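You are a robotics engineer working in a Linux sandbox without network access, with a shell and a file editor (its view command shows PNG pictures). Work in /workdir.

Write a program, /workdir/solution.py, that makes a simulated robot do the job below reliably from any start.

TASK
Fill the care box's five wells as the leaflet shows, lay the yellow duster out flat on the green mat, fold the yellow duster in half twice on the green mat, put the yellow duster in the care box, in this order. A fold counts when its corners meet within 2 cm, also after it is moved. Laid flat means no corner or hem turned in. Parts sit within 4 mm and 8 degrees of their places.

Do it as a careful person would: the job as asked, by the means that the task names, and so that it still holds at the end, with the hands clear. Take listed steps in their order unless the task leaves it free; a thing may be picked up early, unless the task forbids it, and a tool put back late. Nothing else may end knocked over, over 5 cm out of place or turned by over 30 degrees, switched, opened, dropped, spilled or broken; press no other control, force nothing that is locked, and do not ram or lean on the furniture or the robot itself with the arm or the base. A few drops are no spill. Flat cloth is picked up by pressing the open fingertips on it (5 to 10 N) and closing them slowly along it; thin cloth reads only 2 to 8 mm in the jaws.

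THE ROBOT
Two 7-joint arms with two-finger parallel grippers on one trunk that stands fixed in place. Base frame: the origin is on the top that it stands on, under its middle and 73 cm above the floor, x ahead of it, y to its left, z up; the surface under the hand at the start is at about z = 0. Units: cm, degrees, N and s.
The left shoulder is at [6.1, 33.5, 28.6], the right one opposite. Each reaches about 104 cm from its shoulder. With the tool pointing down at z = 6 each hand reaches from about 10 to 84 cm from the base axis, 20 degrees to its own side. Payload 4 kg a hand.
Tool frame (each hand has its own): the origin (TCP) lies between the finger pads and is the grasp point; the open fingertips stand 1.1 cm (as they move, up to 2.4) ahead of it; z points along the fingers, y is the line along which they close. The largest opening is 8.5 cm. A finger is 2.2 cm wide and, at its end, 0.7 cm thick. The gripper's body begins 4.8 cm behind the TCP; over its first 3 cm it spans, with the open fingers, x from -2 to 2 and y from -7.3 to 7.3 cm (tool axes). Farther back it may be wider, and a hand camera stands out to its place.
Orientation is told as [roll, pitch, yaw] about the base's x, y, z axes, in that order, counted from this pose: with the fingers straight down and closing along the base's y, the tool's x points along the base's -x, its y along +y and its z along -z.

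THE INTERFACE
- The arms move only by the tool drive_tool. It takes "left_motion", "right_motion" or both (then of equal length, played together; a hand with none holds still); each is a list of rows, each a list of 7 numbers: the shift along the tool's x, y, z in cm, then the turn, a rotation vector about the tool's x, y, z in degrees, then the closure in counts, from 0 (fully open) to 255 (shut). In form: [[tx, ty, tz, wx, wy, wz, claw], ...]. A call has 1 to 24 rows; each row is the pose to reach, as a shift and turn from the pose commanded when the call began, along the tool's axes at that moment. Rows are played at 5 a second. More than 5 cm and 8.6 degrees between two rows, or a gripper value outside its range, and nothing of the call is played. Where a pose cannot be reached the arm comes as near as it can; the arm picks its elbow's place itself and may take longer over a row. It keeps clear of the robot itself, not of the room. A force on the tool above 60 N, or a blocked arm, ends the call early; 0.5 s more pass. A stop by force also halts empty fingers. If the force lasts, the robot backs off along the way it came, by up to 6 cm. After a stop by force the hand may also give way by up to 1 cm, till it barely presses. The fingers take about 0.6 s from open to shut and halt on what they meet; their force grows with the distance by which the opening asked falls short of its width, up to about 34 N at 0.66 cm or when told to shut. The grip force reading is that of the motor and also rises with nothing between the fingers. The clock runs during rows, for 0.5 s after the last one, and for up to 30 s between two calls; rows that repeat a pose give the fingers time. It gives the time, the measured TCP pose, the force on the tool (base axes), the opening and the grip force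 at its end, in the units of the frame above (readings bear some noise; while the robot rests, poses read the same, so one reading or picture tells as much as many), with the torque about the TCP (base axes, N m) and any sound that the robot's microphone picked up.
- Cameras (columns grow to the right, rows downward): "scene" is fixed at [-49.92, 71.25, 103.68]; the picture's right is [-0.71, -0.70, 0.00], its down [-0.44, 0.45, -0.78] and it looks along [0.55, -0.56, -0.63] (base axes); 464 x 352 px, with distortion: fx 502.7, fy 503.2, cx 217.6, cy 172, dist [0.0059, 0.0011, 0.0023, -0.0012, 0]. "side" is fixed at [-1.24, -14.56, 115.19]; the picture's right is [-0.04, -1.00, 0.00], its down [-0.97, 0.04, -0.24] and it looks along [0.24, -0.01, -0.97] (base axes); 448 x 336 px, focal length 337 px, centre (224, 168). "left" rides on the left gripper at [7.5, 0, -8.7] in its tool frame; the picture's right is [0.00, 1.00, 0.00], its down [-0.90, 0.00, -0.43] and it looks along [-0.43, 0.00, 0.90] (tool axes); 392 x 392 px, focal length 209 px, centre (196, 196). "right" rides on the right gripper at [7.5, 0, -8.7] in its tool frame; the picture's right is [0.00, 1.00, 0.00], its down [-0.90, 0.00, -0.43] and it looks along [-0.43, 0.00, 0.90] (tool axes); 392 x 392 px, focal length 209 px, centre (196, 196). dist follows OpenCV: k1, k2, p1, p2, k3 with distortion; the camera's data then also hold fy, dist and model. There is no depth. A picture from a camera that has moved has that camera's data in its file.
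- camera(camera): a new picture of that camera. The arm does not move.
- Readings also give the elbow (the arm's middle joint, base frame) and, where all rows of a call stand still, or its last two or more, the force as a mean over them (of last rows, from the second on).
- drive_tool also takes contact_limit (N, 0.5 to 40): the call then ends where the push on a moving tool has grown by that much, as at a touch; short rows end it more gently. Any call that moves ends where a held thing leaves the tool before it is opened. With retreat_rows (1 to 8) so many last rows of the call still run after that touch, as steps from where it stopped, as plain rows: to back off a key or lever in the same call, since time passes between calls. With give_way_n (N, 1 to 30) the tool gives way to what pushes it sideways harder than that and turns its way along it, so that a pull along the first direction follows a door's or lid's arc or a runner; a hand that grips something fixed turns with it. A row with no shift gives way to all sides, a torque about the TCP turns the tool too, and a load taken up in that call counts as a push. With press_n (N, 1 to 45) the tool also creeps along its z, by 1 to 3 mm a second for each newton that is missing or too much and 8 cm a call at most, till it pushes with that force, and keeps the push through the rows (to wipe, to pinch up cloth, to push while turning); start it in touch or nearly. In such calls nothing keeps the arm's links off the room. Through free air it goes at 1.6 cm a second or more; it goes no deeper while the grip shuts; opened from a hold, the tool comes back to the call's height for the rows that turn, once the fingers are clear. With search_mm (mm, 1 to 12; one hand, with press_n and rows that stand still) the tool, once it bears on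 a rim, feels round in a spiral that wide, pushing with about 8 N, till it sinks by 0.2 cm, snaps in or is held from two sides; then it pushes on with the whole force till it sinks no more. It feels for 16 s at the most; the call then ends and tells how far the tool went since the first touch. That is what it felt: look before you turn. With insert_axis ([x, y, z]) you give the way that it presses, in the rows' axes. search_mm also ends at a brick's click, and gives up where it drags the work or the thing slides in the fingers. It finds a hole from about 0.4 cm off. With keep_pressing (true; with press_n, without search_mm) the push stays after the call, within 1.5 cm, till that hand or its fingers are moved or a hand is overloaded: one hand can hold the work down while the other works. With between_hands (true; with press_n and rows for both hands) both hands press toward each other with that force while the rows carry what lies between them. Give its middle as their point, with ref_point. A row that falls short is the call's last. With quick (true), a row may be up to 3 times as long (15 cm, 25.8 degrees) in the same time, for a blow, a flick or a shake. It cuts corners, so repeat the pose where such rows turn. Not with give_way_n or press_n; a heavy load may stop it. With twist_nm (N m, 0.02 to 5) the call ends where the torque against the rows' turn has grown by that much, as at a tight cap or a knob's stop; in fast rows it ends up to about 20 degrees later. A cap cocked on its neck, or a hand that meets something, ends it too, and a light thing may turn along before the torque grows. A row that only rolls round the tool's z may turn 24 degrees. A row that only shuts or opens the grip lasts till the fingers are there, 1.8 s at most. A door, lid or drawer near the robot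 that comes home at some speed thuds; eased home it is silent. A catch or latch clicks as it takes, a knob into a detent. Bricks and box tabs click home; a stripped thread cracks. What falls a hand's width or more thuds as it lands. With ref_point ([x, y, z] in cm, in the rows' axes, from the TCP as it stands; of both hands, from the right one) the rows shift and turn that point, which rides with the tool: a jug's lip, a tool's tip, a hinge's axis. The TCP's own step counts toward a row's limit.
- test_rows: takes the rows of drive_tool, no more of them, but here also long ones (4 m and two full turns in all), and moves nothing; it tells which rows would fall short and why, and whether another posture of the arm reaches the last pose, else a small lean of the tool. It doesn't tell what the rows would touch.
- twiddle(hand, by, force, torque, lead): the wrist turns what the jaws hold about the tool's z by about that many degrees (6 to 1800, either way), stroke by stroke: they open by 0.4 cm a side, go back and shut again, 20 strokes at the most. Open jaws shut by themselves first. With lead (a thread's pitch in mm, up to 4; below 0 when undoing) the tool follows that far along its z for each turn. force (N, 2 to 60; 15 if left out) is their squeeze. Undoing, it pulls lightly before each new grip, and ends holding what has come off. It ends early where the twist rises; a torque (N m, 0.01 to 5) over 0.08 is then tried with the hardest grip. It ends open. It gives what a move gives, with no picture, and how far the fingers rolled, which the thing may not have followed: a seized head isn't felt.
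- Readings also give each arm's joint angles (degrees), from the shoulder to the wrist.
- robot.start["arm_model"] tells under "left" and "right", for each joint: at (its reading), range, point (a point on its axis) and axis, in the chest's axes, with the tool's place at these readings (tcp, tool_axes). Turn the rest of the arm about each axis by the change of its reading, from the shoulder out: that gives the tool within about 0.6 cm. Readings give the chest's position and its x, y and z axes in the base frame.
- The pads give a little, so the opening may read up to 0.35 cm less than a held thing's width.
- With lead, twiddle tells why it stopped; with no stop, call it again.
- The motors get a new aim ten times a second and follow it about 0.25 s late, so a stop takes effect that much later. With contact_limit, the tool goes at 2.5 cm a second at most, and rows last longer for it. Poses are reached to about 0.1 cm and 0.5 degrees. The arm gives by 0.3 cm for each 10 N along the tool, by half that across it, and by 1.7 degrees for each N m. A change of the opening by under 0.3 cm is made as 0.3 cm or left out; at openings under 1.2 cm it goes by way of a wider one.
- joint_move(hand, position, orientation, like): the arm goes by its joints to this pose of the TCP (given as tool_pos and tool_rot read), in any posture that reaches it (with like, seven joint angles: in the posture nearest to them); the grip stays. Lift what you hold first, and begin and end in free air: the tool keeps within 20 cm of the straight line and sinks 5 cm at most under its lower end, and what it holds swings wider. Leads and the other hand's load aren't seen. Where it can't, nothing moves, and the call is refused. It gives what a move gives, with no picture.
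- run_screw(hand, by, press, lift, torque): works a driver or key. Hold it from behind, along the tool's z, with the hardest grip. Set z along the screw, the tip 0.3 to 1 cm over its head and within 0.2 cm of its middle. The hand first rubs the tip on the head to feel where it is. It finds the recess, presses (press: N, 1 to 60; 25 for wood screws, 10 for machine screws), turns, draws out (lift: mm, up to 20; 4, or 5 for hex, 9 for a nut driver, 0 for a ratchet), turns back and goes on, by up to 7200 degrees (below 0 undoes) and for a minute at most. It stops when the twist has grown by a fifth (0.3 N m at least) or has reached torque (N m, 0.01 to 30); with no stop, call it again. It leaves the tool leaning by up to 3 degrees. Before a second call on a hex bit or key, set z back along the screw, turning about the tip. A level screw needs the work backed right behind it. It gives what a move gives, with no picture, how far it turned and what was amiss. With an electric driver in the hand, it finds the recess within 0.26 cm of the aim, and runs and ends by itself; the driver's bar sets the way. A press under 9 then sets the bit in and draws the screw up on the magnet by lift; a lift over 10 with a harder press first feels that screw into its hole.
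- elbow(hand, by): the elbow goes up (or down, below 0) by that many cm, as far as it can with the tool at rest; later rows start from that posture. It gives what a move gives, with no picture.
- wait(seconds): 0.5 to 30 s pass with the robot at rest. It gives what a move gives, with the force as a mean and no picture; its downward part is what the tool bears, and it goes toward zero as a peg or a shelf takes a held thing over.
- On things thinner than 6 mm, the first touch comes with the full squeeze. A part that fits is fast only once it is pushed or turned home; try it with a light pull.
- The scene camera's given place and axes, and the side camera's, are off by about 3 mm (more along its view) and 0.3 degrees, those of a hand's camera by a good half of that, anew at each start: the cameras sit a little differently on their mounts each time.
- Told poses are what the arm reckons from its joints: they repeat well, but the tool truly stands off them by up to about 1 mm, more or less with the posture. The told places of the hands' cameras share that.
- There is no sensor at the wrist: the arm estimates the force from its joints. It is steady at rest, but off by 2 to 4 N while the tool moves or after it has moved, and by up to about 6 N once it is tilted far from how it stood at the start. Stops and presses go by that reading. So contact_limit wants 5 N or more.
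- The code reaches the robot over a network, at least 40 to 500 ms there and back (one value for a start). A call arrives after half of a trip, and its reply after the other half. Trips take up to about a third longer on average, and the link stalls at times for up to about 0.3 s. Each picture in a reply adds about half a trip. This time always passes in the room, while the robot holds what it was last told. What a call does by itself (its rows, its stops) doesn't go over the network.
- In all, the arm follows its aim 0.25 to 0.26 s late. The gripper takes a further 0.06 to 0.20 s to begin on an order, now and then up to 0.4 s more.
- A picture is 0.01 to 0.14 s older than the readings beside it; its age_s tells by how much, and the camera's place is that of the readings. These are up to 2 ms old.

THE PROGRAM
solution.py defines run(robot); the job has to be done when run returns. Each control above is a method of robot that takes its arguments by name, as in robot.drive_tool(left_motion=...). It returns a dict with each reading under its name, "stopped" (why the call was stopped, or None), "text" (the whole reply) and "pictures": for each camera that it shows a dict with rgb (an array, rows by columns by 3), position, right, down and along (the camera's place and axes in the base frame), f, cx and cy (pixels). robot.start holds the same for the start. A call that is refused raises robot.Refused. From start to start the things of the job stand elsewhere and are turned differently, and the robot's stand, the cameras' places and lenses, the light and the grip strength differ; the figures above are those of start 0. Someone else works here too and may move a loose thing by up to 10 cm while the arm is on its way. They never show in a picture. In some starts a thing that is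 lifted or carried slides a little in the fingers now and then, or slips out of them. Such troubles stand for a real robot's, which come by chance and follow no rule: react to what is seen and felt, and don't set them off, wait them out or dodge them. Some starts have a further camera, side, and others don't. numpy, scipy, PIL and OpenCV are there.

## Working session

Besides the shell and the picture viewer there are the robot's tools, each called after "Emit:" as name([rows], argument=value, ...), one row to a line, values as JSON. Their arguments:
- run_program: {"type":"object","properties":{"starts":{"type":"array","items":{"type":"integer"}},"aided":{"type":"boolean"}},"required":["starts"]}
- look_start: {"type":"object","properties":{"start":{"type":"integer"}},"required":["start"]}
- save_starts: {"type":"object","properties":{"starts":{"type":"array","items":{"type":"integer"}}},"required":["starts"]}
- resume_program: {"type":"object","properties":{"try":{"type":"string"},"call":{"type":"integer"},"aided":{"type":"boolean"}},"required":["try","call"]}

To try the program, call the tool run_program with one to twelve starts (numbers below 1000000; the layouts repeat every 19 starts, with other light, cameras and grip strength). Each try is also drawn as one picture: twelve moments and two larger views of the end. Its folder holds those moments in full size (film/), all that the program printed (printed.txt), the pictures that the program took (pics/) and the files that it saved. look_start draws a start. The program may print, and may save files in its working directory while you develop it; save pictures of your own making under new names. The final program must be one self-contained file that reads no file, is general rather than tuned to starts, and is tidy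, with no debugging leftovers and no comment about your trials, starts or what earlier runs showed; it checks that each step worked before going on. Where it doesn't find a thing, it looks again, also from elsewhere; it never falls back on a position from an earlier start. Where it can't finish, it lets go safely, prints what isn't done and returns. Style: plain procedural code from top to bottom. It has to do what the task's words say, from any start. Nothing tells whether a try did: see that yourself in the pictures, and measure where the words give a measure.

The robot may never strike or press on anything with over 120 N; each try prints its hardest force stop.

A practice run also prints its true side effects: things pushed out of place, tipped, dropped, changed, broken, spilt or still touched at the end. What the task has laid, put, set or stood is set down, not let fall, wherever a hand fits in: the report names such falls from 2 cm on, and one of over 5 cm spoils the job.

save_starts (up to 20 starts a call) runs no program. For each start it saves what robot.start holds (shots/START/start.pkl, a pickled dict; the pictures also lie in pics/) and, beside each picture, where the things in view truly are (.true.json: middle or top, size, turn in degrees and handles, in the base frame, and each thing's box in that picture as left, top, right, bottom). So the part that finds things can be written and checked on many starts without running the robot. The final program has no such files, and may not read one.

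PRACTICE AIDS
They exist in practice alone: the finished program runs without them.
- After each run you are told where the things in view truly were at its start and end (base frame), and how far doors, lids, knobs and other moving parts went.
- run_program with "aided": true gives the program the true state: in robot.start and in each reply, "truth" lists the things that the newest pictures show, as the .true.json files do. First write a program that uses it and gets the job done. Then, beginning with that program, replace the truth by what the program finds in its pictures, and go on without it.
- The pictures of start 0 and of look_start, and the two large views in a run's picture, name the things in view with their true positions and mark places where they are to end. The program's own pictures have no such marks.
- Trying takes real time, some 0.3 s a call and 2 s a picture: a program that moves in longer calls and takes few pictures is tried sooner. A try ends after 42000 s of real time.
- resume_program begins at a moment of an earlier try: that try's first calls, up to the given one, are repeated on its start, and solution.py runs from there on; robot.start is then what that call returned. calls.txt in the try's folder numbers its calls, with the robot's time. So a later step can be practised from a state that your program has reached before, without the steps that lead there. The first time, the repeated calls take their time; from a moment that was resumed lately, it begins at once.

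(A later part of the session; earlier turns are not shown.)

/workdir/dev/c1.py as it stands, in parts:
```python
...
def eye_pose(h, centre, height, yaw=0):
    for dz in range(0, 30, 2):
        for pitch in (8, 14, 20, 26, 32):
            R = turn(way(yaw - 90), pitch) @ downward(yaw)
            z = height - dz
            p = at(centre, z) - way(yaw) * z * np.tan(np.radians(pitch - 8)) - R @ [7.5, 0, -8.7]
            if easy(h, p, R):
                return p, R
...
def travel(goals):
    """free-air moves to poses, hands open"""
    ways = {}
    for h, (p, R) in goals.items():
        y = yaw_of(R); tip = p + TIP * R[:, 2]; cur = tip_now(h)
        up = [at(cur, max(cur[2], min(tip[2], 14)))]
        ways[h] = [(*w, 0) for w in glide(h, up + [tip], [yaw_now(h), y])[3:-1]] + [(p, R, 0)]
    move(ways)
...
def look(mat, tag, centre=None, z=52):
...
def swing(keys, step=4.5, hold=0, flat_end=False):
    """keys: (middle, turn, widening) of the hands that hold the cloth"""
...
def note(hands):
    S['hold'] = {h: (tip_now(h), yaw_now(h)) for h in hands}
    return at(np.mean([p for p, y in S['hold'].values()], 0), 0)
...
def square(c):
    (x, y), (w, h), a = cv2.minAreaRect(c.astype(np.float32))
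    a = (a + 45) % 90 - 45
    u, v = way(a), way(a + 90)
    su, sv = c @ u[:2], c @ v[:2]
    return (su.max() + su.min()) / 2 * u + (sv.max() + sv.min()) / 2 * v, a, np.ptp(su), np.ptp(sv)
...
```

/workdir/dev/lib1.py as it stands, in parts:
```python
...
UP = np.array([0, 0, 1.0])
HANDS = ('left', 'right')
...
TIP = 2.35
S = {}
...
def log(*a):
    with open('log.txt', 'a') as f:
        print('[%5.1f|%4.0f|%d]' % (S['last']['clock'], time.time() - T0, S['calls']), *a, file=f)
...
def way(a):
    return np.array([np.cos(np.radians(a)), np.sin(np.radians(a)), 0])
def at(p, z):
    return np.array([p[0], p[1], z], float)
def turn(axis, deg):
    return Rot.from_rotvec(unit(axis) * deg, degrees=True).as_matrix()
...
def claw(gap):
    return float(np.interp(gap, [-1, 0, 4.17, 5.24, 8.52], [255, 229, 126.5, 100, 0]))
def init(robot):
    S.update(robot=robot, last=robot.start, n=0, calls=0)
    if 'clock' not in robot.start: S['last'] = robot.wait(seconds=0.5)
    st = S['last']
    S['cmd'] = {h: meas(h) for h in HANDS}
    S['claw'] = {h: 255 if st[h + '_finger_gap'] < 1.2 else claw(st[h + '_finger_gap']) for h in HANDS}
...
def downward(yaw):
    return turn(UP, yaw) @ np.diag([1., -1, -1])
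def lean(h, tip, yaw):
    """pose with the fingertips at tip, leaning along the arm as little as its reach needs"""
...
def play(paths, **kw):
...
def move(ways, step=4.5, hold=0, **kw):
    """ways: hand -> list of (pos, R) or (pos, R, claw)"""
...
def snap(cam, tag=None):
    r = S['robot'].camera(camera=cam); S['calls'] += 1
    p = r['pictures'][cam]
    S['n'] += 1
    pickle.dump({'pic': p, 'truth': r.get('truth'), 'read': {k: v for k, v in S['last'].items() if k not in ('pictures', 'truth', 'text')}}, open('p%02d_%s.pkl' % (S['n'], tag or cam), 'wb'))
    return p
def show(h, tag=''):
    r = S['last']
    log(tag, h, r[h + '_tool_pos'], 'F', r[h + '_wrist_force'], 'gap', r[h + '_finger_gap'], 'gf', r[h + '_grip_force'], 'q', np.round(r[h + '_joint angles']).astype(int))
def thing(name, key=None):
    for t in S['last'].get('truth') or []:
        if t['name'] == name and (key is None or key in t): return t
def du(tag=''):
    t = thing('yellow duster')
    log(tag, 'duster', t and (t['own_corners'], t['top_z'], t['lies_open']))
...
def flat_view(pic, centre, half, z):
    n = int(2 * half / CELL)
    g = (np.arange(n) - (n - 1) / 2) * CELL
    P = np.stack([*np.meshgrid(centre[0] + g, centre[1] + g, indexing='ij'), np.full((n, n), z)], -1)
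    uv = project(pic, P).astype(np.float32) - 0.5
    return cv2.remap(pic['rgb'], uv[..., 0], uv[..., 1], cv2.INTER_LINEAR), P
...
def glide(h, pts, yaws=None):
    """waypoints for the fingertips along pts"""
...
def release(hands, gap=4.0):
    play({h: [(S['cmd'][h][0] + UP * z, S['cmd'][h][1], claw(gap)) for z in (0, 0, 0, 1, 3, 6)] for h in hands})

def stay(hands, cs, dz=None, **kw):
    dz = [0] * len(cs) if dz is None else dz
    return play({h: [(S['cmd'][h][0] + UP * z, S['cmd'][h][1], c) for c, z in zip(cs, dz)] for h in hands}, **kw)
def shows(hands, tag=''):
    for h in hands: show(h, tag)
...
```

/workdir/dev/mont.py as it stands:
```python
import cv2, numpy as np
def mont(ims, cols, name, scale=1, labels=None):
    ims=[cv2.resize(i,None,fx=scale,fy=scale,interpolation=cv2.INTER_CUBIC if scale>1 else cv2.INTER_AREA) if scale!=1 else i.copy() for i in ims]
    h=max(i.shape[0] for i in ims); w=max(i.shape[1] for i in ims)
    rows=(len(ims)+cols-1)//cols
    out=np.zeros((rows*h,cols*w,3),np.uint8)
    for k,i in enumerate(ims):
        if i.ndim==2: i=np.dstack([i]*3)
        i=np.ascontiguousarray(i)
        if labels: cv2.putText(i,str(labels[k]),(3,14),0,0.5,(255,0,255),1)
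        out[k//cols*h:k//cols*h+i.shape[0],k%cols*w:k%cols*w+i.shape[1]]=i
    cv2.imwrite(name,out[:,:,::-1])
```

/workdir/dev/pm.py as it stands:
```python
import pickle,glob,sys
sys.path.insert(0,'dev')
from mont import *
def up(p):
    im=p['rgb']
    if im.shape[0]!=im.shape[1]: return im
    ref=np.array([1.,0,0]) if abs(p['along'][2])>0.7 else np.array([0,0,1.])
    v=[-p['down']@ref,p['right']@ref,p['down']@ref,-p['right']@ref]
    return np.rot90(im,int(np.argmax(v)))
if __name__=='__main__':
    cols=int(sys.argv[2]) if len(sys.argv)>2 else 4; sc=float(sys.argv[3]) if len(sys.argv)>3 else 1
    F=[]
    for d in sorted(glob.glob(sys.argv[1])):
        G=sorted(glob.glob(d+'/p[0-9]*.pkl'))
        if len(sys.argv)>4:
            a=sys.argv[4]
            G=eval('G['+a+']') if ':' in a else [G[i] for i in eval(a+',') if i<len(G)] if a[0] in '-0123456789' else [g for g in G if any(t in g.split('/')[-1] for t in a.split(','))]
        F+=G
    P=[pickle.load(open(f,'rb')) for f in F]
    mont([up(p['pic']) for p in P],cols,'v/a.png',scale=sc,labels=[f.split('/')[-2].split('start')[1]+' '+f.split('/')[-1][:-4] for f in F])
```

View /workdir/v/a.png

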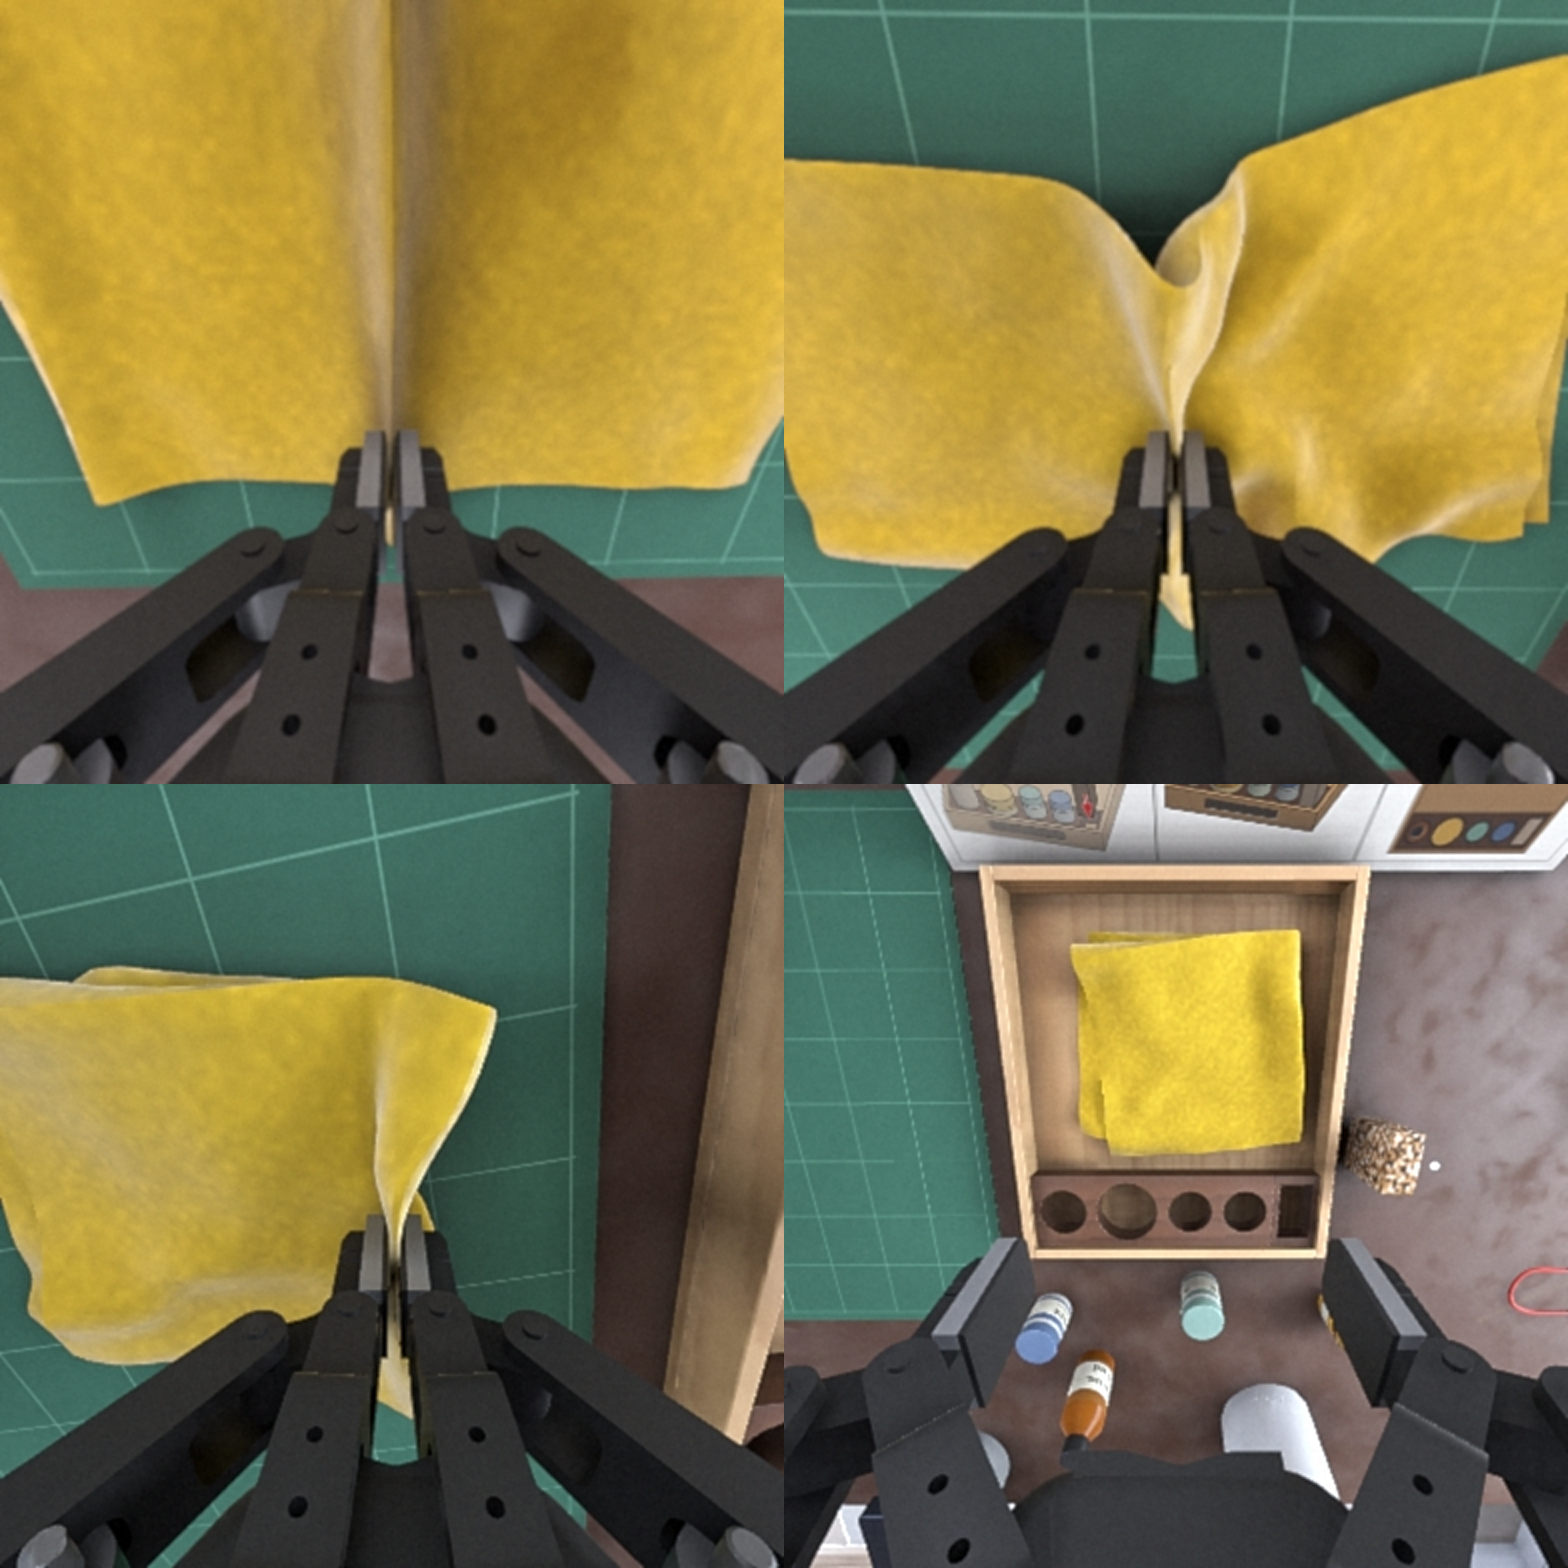

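```bash
cd /workdir; cat > dev/e7.py <<'EOF'
def trial(specs, force, rows=6):
    """specs: hand -> (centre, closing heading, yaw, gap, shift, roll)"""
    ways = {}; pose = {}
    for h, (p, cl, yaw, gap, shift, roll) in specs.items():
        R = turn(way(cl + 90), roll) @ downward(yaw)
        q = p - TIP * R[:, 2] + UP * (gap / 2 + .35) * abs(np.sin(np.radians(roll)))
        ways[h] = [(*w, claw(gap)) for w in glide(h, [p + UP * 10], [yaw])[:-1]] + [(q + UP * 9, R), (q + UP * 0.3, R)]
    move(ways)
    fs = [0] * 4 + list(np.linspace(0, 1, rows + 1)[1:]) + [1.2] * 2
    paths = {h: [(S['cmd'][h][0] + way(cl) * shift * min(f, 1) * gap / 2, S['cmd'][h][1], claw(gap * (1 - f)) if f < 1 else 255) for f in fs] for h, (p, cl, yaw, gap, shift, roll) in specs.items()}
    play(paths, press_n=force); shows(specs, 'pinch'); du()
    for h in specs: snap(h, 'pinch')
    stay(specs, [255] * 3); shows(specs, 'held')
    stay(specs, [255] * 5, [0.2, 0.5, 1.2, 2.5, 4]); shows(specs, 'lifted'); du()
    for h in specs: snap(h, 'lift')
def run(robot):
    init(robot)
    trial({'left': (np.array([37.4, 16.5, .45]), 90, 0, 4.4, 0, 0), 'right': (np.array([43.3, -2.5, .4]), 90, 0, 5.0, 1, -5)}, 18)
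EOF
cat dev/lib1.py dev/c1.py dev/e7.py > solution.py; python3 dev/mock.py 7 && cut -c1-200 /tmp/mock/log.txt; python3 -c "
exec(open('dev/lib1.py').read())
R=turn(way(180),-5)@downward(0); print(R.round(2))"
```

```text
7 done 15.500000000000002
[ 10.1|   0|3] pinch left [37.4, 16.5, 3.1] F [0.0, 0.0, 0.0] gap 0.3 gf 0.1 q [ -5  14 -33  96   8  72 151]
[ 10.1|   0|3] pinch right [43.3, -0.2, 3.29] F [0.0, 0.0, 0.0] gap 0.3 gf 0.0 q [ -5  22 -41  96  16  68 139]
[ 10.1|   0|3]  duster ([[40.7, 51.5, 0.1], [32.2, 49.3, 1.0], [19.3, 51.5, 0.1], [38.0, 54.9, 1.2]], 7.2, 0.27)
[ 12.6|   0|6] held left [37.4, 16.5, 3.1] F [0.0, 0.0, 0.0] gap 0.3 gf 0.1 q [ -5  14 -33  96   8  72 151]
[ 12.6|   0|6] held right [43.3, -0.2, 3.29] F [0.0, 0.0, 0.0] gap 0.3 gf 0.0 q [ -5  22 -41  96  16  68 139]
[ 14.5|   0|7] lifted left [37.4, 16.5, 7.1] F [0.0, 0.0, 0.0] gap 0.3 gf 0.1 q [ -5  14 -33  96   8  72 151]
[ 14.5|   0|7] lifted right [43.3, -0.2, 7.29] F [0.0, 0.0, 0.0] gap 0.3 gf 0.0 q [ -5  22 -41  96  16  68 139]
[ 14.5|   0|7]  duster ([[40.7, 51.5, 0.1], [32.2, 49.3, 1.0], [19.3, 51.5, 0.1], [38.0, 54.9, 1.2]], 7.2, 0.27)
[[ 1.   0.   0. ]
 [-0.  -1.   0.1]
 [ 0.  -0.1 -1. ]]
```

Emit:
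resume_program(try="runs/008_start7", call=67, aided=true)

```text
start 7: the program ran to its end; ended at 196 s after 8 calls; force stops 0; side effects: care duster is still touched; picture: runs/009_start7/film.png
truly, at the start (base frame, cm): oak oil bottle middle [13.2, -15.5, 5.3], turned -144.0 degrees; beeswax jar middle [20.5, -39.7, 2.4], turned -94.0 degrees; green touch-up pot middle [22.1, -25.7, 2.8], turned -173.0 degrees; blue touch-up pot middle [19.7, -11.7, 2.8], turned 8.0 degrees; cork block middle [36.1, -39.4, 3.5], turned -93.0 degrees; yellow duster middle [33.1, 50.7, 1.7], its own corners [[40.7, 51.5, 0.1], [32.2, 49.3, 1.0], [19.3, 51.5, 0.1], [38.0, 54.9, 1.2]], 27% lying open; green mat top [39.5, 13.5, 0.2], turned -90.0 degrees; care box top [44.1, -23.5, 0.8], turned -90.0 degrees; care box middle [41.0, -23.5, 1.8], turned -90.0 degrees; care leaflet middle [65.4, -29.0, 13.3], turned -90.0 degrees
truly, at the end (base frame, cm): oak oil bottle middle [13.2, -15.5, 5.3], turned -144.0 degrees; beeswax jar middle [20.5, -39.7, 2.4], turned -94.0 degrees; green touch-up pot middle [22.1, -25.7, 2.8], turned -173.0 degrees; blue touch-up pot middle [19.7, -11.7, 2.8], turned 8.0 degrees; cork block middle [36.1, -39.4, 3.5], turned -93.0 degrees; yellow duster middle [42.0, 12.2, 1.9], its own corners [[36.4, -2.6, 2.4], [35.8, -1.9, 3.7], [33.0, 24.3, 0.3], [33.3, 24.2, 0.3]], 44% lying open; green mat top [39.5, 13.5, 0.2], turned -90.0 degrees; care box top [44.1, -23.5, 0.8], turned -90.0 degrees; care box middle [41.0, -23.5, 1.8], turned -90.0 degrees; care leaflet middle [65.4, -29.0, 13.3], turned -90.0 degrees
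```

```bash
cd /workdir; sed -e 's/ q \[.*//' runs/009_start7/log.txt | cut -c1-220; python3 dev/pm.py 'runs/009*' 4 1.25
```

```text
[192.8| 803|2] pinch left [37.55, 16.29, 2.86] F [0.3, 0.0, 18.5] gap 0.57 gf 5.7
[192.8| 803|2] pinch right [43.51, -0.15, 2.76] F [-0.9, -4.3, 17.7] gap 0.63 gf 12.9
[192.8| 803|2]  duster ([[36.7, -3.1, 0.3], [35.9, -2.0, 1.6], [34.4, 24.8, 0.8], [34.3, 24.4, 0.3]], 2.9, 0.43)
[194.2| 827|5] held left [37.55, 16.29, 2.86] F [0.4, -0.1, 18.4] gap 0.57 gf 5.8
[194.2| 827|5] held right [43.51, -0.15, 2.76] F [-0.9, -4.2, 17.7] gap 0.63 gf 13.3
[195.8| 853|6] lifted left [37.4, 16.48, 6.16] F [0.2, 0.7, 0.2] gap 0.33 gf 26.8
[195.8| 853|6] lifted right [43.3, -0.2, 5.76] F [0.3, 0.4, -0.9] gap 0.63 gf 13.4
[195.8| 853|6]  duster ([[36.4, -2.6, 2.4], [35.8, -1.9, 3.7], [33.0, 24.3, 0.3], [33.3, 24.2, 0.3]], 5.3, 0.44)
```

View /workdir/v/a.png

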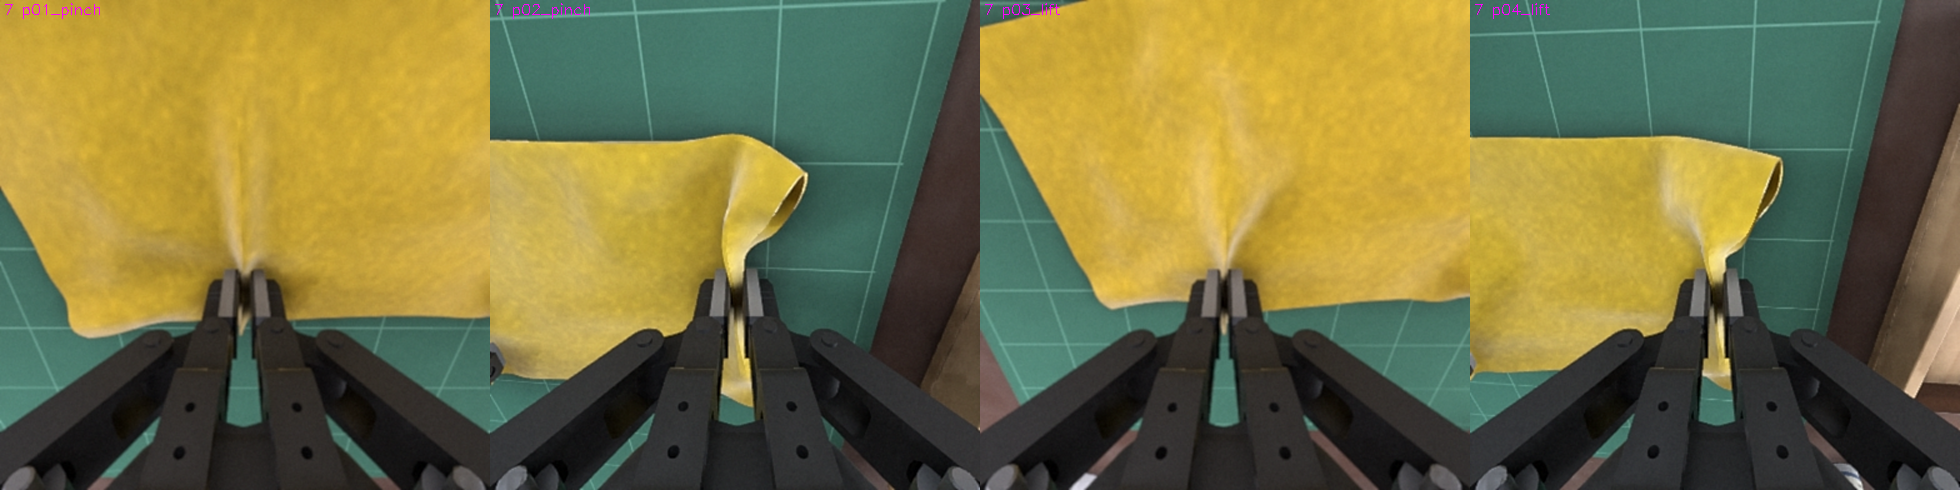

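```bash
cd /workdir; cat > dev/c2.py <<'EOF'
def nip(specs, force, rows=6):
    """specs: hand -> (centre, closing heading, yaw, gap, shift, roll, tilt)"""
    ways = {}
    for h, (p, cl, yaw, gap, shift, roll, tilt) in specs.items():
        R = turn(way(cl + 90), roll) @ turn(way(yaw - 90), tilt) @ downward(yaw)
        q = p - TIP * R[:, 2] + UP * ((gap / 2 + .35) * abs(np.sin(np.radians(roll))) + 1.1 * abs(np.sin(np.radians(tilt))))
        ways[h] = [(*w, claw(gap)) for w in glide(h, [p + UP * 12 - 8 * at(R[:, 2], 0)], [yaw])[:-1]] + [(q + UP * 9 - 4 * at(R[:, 2], 0), R), (q + UP * 0.3, R)]
    move(ways)
    fs = [0] * 4 + list(np.linspace(0, 1, rows + 1)[1:]) + [1.2] * 2
    paths = {h: [(S['cmd'][h][0] + way(cl) * shift * min(f, 1) * gap / 2, S['cmd'][h][1], claw(gap * (1 - f)) if f < 1 else 255) for f in fs] for h, (p, cl, yaw, gap, shift, roll, tilt) in specs.items()}
    play(paths, press_n=force); shows(specs, 'pinch'); du()
    stay(specs, [255] * 5, [0.3, 0.7, 1.3, 2.5, 2.5]); shows(specs, 'lifted'); du()
def spread_of():
    C = np.array(thing('yellow duster')['own_corners'])
    log('SPREAD %.1f' % max(np.linalg.norm(a - b) for a in C for b in C))
def stow2(c, mat):
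    m, a, lx, ly = square(c); log('square', m, a, lx, ly)
    box = mat + [4.6, -37, 0]
    travel({'left': lean('left', at(mat + [0, 15, 0], 30), 0)})
    nip({'right': (at(m - (ly / 2 - 1.6) * way(a + 90), .6), a + 90, a, 4.6, 1, -7, 0)}, 14)
    m0 = note(['right']); snap('right', 'ridge')
    swing([(at(m0 + [0, -2, 0], 6), 0, 0), (at(box + [0, 10, 0], 8), -a, 0), (at(box, 7), -a, 0), (at(box + [0, -4, 0], 4), -a, 0), (at(box + [0, -5.5, 0], 2.4), -a, 0)], step=2.5); du('inbox'); snap('right', 'inbox')
    release(['right'], 5)
    travel({'right': eye_pose('right', box, 35)}); snap('right', 'end'); du('end'); spread_of()
EOF
cat > dev/e8.py <<'EOF'
def run(robot):
    init(robot)
    mat = np.array([39.5, 13.5, 0]); a = 0
    nip({'left': (np.array([42.3, 11.35, .45]), 90, 0, 4.6, 0, 0, 0)}, 16)
    m0 = note(['left']); snap('left', 'ridge')
    y1 = mat[1] - 14; x = mat[0] + 3.6
    swing([(at(m0, 14), 0, 0), (np.array([x, y1 + 28, 20]), -a, 0)], hold=2); du('hang'); snap('left', 'hang'); snap('scene')
    swing([(np.array([x, y1 + dy, z]), -a, 0) for dy, z in ((16, 12), (5, 3.5), (0, 1.6))], step=3); du('laid'); show('left')
    release(['left'], 5)
    c, T = look(mat, 'fold2', mat + [4, -8, 0], z=35); spread_of()
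    stow2(c, mat)
EOF
cat dev/lib1.py dev/c1.py dev/c2.py dev/e8.py > solution.py; python3 dev/mock.py 7
```

```text
7 done 62.8
```

Emit:
resume_program(try="runs/008_start7", call=67, aided=true)

```text
start 7: the program ran to its end; ended at 226 s after 21 calls; force stops 0; side effects: none; picture: runs/010_start7/film.png
truly, at the start (base frame, cm): oak oil bottle middle [13.2, -15.5, 5.3], turned -144.0 degrees; beeswax jar middle [20.5, -39.7, 2.4], turned -94.0 degrees; green touch-up pot middle [22.1, -25.7, 2.8], turned -173.0 degrees; blue touch-up pot middle [19.7, -11.7, 2.8], turned 8.0 degrees; cork block middle [36.1, -39.4, 3.5], turned -93.0 degrees; yellow duster middle [33.1, 50.7, 1.7], its own corners [[40.7, 51.5, 0.1], [32.2, 49.3, 1.0], [19.3, 51.5, 0.1], [38.0, 54.9, 1.2]], 27% lying open; green mat top [39.5, 13.5, 0.2], turned -90.0 degrees; care box top [44.1, -23.5, 0.8], turned -90.0 degrees; care box middle [41.0, -23.5, 1.8], turned -90.0 degrees; care leaflet middle [65.4, -29.0, 13.3], turned -90.0 degrees
truly, at the end (base frame, cm): oak oil bottle middle [13.2, -15.5, 5.3], turned -144.0 degrees; beeswax jar middle [20.5, -39.7, 2.4], turned -94.0 degrees; green touch-up pot middle [22.1, -25.7, 2.8], turned -173.0 degrees; blue touch-up pot middle [19.7, -11.7, 2.8], turned 8.0 degrees; cork block middle [36.1, -39.4, 3.5], turned -93.0 degrees; yellow duster middle [43.1, -24.1, 1.4], its own corners [[36.4, -16.9, 1.0], [36.3, -17.1, 0.9], [34.8, -16.8, 1.0], [35.0, -16.9, 0.9]], 26% lying open; green mat top [39.5, 13.5, 0.2], turned -90.0 degrees; care box top [44.1, -23.5, 0.8], turned -90.0 degrees; care box middle [41.0, -23.5, 1.8], turned -90.0 degrees; care leaflet middle [65.4, -29.0, 13.3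], turned -90.0 degrees
```

```bash
cd /workdir; sed -e 's/ q \[.*//' runs/010_start7/log.txt | cut -c1-220; python3 dev/pm.py 'runs/010*' 4 1.25
```

```text
[197.2| 117|2] pinch left [42.46, 11.21, 2.8] F [-1.0, -0.7, 15.5] gap 0.39 gf 6.5
[197.2| 117|2]  duster ([[37.1, -3.4, 0.8], [36.9, -2.6, 1.5], [36.4, 25.5, 0.4], [36.5, 25.3, 0.3]], 5.0, 0.44)
[198.8| 138|3] lifted left [42.25, 11.31, 4.56] F [-1.0, -0.6, 0.6] gap 0.33 gf 5.6
[198.8| 138|3]  duster ([[37.5, -3.4, 0.8], [37.5, -2.6, 1.4], [36.5, 25.8, 0.4], [36.6, 25.6, 0.3]], 6.2, 0.44)
[201.2| 172|5] hang duster ([[39.9, 24.7, 4.3], [39.6, 22.6, 5.9], [38.1, 28.3, 5.0], [40.0, 27.7, 4.3]], 22.0, 0.11)
[204.5| 215|8] laid duster ([[40.5, 13.1, 0.4], [39.0, 13.0, 0.3], [37.4, 13.9, 0.3], [39.0, 14.8, 0.4]], 5.4, 0.26)
[204.5| 215|8]  left [42.91, -0.44, 3.57] F [-0.1, 0.9, 2.4] gap 0.36 gf 4.9
[208.5| 249|11] fold2 duster ([[41.1, 14.7, 0.4], [39.6, 14.7, 0.3], [38.1, 16.0, 0.3], [39.8, 16.6, 0.4]], 3.0, 0.27)
[208.5| 249|11] area 257 [([35.7, 0.6], 88, 101), ([50.1, -2.2], 94, 105), ([54.6, 10.7], 125, 115), ([53.0, 13.8], 120, 103), ([38.3, 15.6], 94, 128)]
[208.5| 249|11] SPREAD 3.3
[208.5| 249|11] square [45.2  7.   0. ] -10.717536926269531 17.258170125581408 16.70251388058189
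[216.9| 316|14] pinch right [44.62, 2.45, 2.85] F [1.8, -3.6, 13.0] gap 0.6 gf 20.8
[216.9| 316|14]  duster ([[40.5, 14.7, 0.4], [39.0, 14.7, 0.3], [37.6, 15.2, 0.3], [38.6, 16.0, 0.5]], 3.4, 0.23)
[218.5| 349|15] lifted right [44.32, 2.42, 4.61] F [0.6, 0.0, -0.6] gap 0.51 gf 18.8
[218.5| 349|15]  duster ([[40.3, 14.5, 0.4], [38.8, 14.3, 0.3], [37.6, 15.5, 0.3], [38.5, 15.9, 0.4]], 5.1, 0.23)
[222.2| 414|17] inbox duster ([[36.4, -17.1, 1.0], [36.3, -17.3, 0.9], [34.7, -17.0, 0.9], [35.0, -17.1, 0.9]], 5.4, 0.23)
[226.2| 446|21] end duster ([[36.4, -16.9, 1.0], [36.3, -17.1, 0.9], [34.8, -16.8, 1.0], [35.0, -16.9, 0.9]], 3.5, 0.26)
[226.2| 446|21] SPREAD 1.6
```

View /workdir/v/a.png

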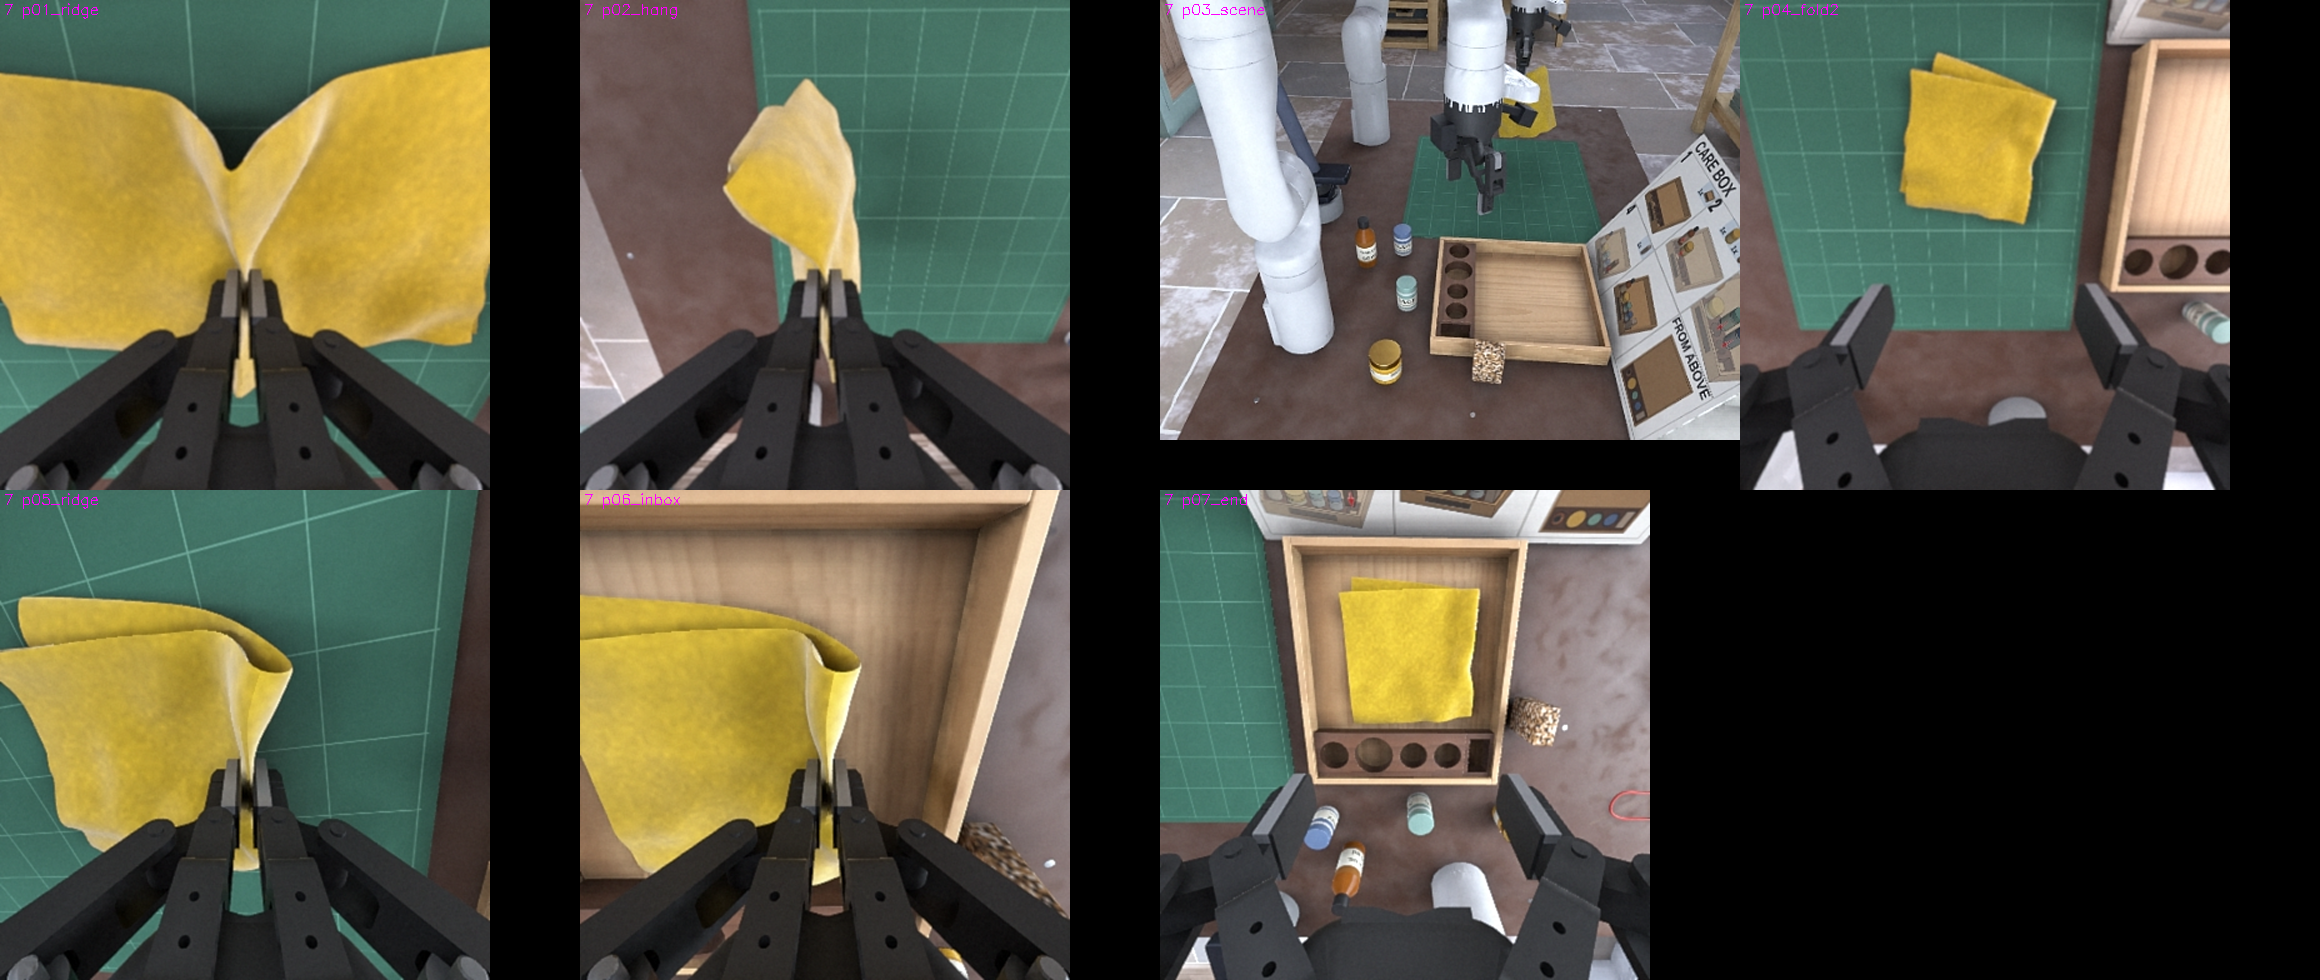

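```bash
cd /workdir; cat > dev/e9.py <<'EOF'
def shift_all(hands, ds, step=4.5, hold=0):
    return move({h: [(S['cmd'][h][0] + d, S['cmd'][h][1]) for d in ds] for h in hands}, step=step, hold=hold)
def run(robot):
    init(robot)
    mat = np.array([39.5, 13.5, 0]); a = 0
    nip({'left': (np.array([48.6, 11.35, .45]), 90, 0, 4.6, 0, 0, -12), 'right': (np.array([37.6, 11.35, .45]), 90, 0, 4.6, 0, 0, 20)}, 16)
    snap('left', 'ridge'); snap('scene')
    shift_all(HANDS, [np.array([0, 1, 9.]), np.array([0, 11, 15.])], hold=2); du('hang'); shows(HANDS); snap('left', 'hang'); snap('scene')
    shift_all(HANDS, [np.array([0, -8, -5.]), np.array([0, -20, -14.]), np.array([0, -23, -16.])], step=3); du('laid'); shows(HANDS)
    release(HANDS, 5)
    c, T = look(mat, 'fold2', mat + [4, -8, 0], z=35); spread_of()
    stow2(c, mat)
EOF
cat dev/lib1.py dev/c1.py dev/c2.py dev/e9.py > solution.py; python3 dev/mock.py 7; python3 -c "
exec(open('dev/lib1.py').read())
R=turn(way(-90),20)@downward(0); print(R.round(2))"
```

```text
7 done 60.099999999999994
[[ 0.9  0.   0.3]
 [-0.  -1.   0. ]
 [ 0.3 -0.  -0.9]]
```

Emit:
resume_program(try="runs/008_start7", call=67, aided=true)

```text
start 7: the program ran to its end; ended at 229 s after 22 calls; force stops 0; side effects: none; picture: runs/011_start7/film.png
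truly, at the start (base frame, cm): oak oil bottle middle [13.2, -15.5, 5.3], turned -144.0 degrees; beeswax jar middle [20.5, -39.7, 2.4], turned -94.0 degrees; green touch-up pot middle [22.1, -25.7, 2.8], turned -173.0 degrees; blue touch-up pot middle [19.7, -11.7, 2.8], turned 8.0 degrees; cork block middle [36.1, -39.4, 3.5], turned -93.0 degrees; yellow duster middle [33.1, 50.7, 1.7], its own corners [[40.7, 51.5, 0.1], [32.2, 49.3, 1.0], [19.3, 51.5, 0.1], [38.0, 54.9, 1.2]], 27% lying open; green mat top [39.5, 13.5, 0.2], turned -90.0 degrees; care box top [44.1, -23.5, 0.8], turned -90.0 degrees; care box middle [41.0, -23.5, 1.8], turned -90.0 degrees; care leaflet middle [65.4, -29.0, 13.3], turned -90.0 degrees
truly, at the end (base frame, cm): oak oil bottle middle [13.2, -15.5, 5.3], turned -144.0 degrees; beeswax jar middle [20.5, -39.7, 2.4], turned -94.0 degrees; green touch-up pot middle [22.1, -25.7, 2.8], turned -173.0 degrees; blue touch-up pot middle [19.7, -11.7, 2.8], turned 8.0 degrees; cork block middle [36.1, -39.4, 3.5], turned -93.0 degrees; yellow duster middle [43.8, -24.4, 1.4], its own corners [[36.5, -16.8, 0.9], [36.3, -18.4, 0.9], [36.1, -16.9, 0.9], [37.1, -16.2, 1.2]], 25% lying open; green mat top [39.5, 13.5, 0.2], turned -90.0 degrees; care box top [44.1, -23.5, 0.8], turned -90.0 degrees; care box middle [41.0, -23.5, 1.8], turned -90.0 degrees; care leaflet middle [65.4, -29.0, 13.3], turned -90.0 degrees
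```

```bash
cd /workdir; d=$(ls -d runs/* | tail -1); cut -c1-420 $d/log.txt; python3 dev/pm.py $d 4 1.25
```

```text
[199.6| 118|2] pinch left [49.13, 11.23, 2.93] F [0.3, -0.8, 15.5] gap 0.6 gf 7.2 q [ 19  50  -7  86   1  54 -25]
[199.6| 118|2] pinch right [37.42, 11.41, 3.06] F [1.5, -2.3, 15.6] gap 0.72 gf 8.3 q [ 68  46   4  97  30  31 -90]
[199.6| 118|2]  duster ([[35.7, -2.5, 0.6], [35.7, -1.8, 1.3], [36.2, 25.5, 0.4], [36.5, 25.4, 0.3]], 2.6, 0.45)
[201.2| 138|3] SHORT right [37.6 11.4  5.1] [37.2 11.2  4.4] [67.3, 44.8, 3.8, 97.4, 29.3, 32.9, -89.3] []
[201.2| 138|3] lifted left [48.76, 11.39, 4.56] F [0.7, -0.2, 1.8] gap 0.39 gf 26.7 q [ 19  48  -7  86   0  57 -25]
[201.2| 138|3] lifted right [37.22, 11.21, 4.43] F [0.9, 1.4, -0.5] gap 0.27 gf 26.6 q [ 67  45   4  97  29  33 -89]
[201.2| 138|3]  duster ([[35.8, -2.7, 0.6], [35.8, -1.9, 1.3], [35.7, 25.2, 0.3], [36.1, 25.3, 0.3]], 4.1, 0.45)
[203.4| 172|6] hang duster ([[36.9, 19.6, 2.5], [36.2, 19.3, 4.1], [36.1, 23.9, 3.2], [37.9, 23.5, 2.2]], 19.0, 0.08)
[203.4| 172|6]  left [48.99, 22.27, 19.64] F [-1.0, -0.7, 1.2] gap 0.36 gf 26.8 q [  8  33  -7  84   1  75 -14]
[203.4| 172|6]  right [37.16, 22.24, 19.5] F [1.3, 0.8, 0.0] gap 0.27 gf 26.9 q [ 69  44  -1  64  22  66 -78]
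[206.3| 214|9] laid duster ([[36.1, 13.3, 0.3], [35.6, 10.6, 0.3], [35.4, 13.3, 0.3], [36.8, 14.2, 0.5]], 3.8, 0.25)
[206.3| 214|9]  left [48.81, -0.74, 3.6] F [0.6, 1.4, 3.3] gap 0.45 gf 26.7 q [ 31  55  -7  72  -1  63 -34]
[206.3| 214|9]  right [37.23, -0.71, 3.51] F [0.2, -0.2, 0.2] gap 0.27 gf 26.3 q [ 66  39  12 119  38  16 -94]
[211.5| 245|12] fold2 duster ([[36.4, 13.8, 0.3], [35.8, 11.1, 0.3], [35.7, 13.8, 0.3], [37.1, 14.7, 0.4]], 3.4, 0.27)
[211.5| 245|12] area 249 [([35.5, -1.0], 98, 100), ([50.8, -1.9], 91, 100), ([50.8, 14.1], 86, 90), ([36.0, 13.5], 100, 133)]
[211.5| 245|12] SPREAD 3.8
[211.5| 245|12] square [43.3  6.2  0. ] -1.0623703002929688 16.04220604039076 16.51375965270963
[219.9| 296|15] pinch right [43.53, 1.75, 2.88] F [0.8, -4.8, 13.2] gap 0.6 gf 9.6 q [ 34  45  -8  98   1  32 -42]
[219.9| 296|15]  duster ([[36.3, 14.0, 0.3], [35.7, 11.3, 0.3], [35.5, 14.2, 0.3], [37.0, 15.0, 0.4]], 3.4, 0.24)
[221.4| 319|16] lifted right [43.24, 1.78, 4.64] F [0.4, 0.2, -1.2] gap 0.36 gf 26.8 q [ 34  43  -9  98   1  35 -42]
[221.4| 319|16]  duster ([[36.3, 14.2, 0.3], [35.7, 11.4, 0.3], [35.6, 14.4, 0.3], [37.1, 15.2, 0.4]], 5.0, 0.23)
[225.1| 372|18] inbox duster ([[36.5, -16.8, 0.9], [36.3, -18.4, 0.9], [36.0, -16.9, 0.9], [37.2, -16.2, 1.2]], 4.9, 0.23)
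[229.1| 399|22] end duster ([[36.5, -16.8, 0.9], [36.3, -18.4, 0.9], [36.1, -16.9, 0.9], [37.1, -16.2, 1.2]], 4.0, 0.25)
[229.1| 399|22] SPREAD 2.4
```

View /workdir/v/a.png

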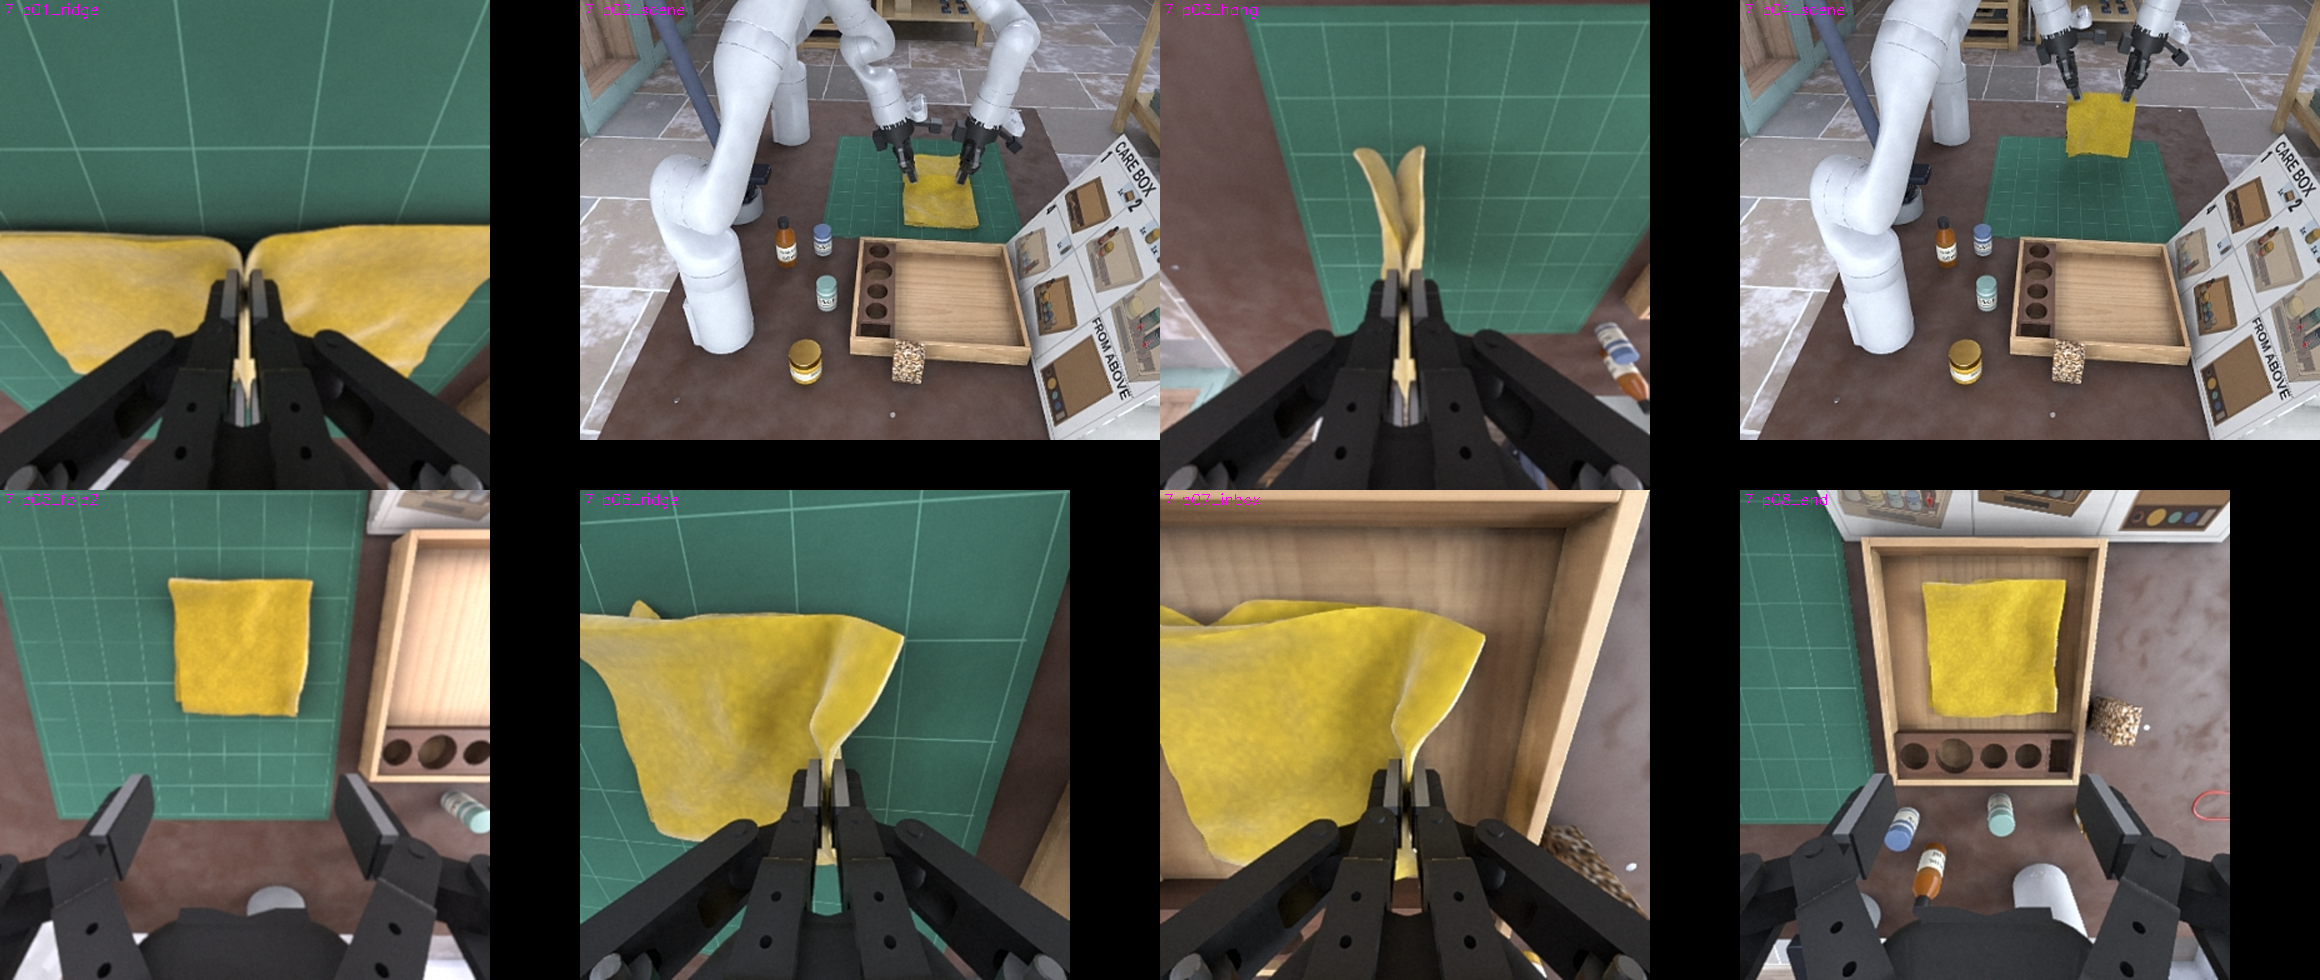

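```bash
cd /workdir; python3 - <<'EOF'
import pickle,cv2,numpy as np,sys
sys.path.insert(0,'dev')
exec(open('dev/lib1.py').read())
from mont import mont
ims=[]
for f,c in (('008_start7/p01_a',(32,-1)),('008_start7/p03_spread0',(27,-1)),('008_start7/p05_spread1',(29,-1)),('008_start7/p08_fold1',(37,-3)),('009_start7/p02_pinch',(37,-1)),('009_start7/p04_lift',(37,-1)),('010_start7/p01_ridge',(38,-1)),('011_start7/p05_fold2',(37,12))):
    p=pickle.load(open(f'runs/{f}.pkl','rb'))['pic']
    CELL=0.04
    im,_=flat_view(p,c,7,.4); ims.append(im[::-1,::-1])
mont(ims,4,'v/a.png',scale=1)
EOF
```

```text
(no output)
```

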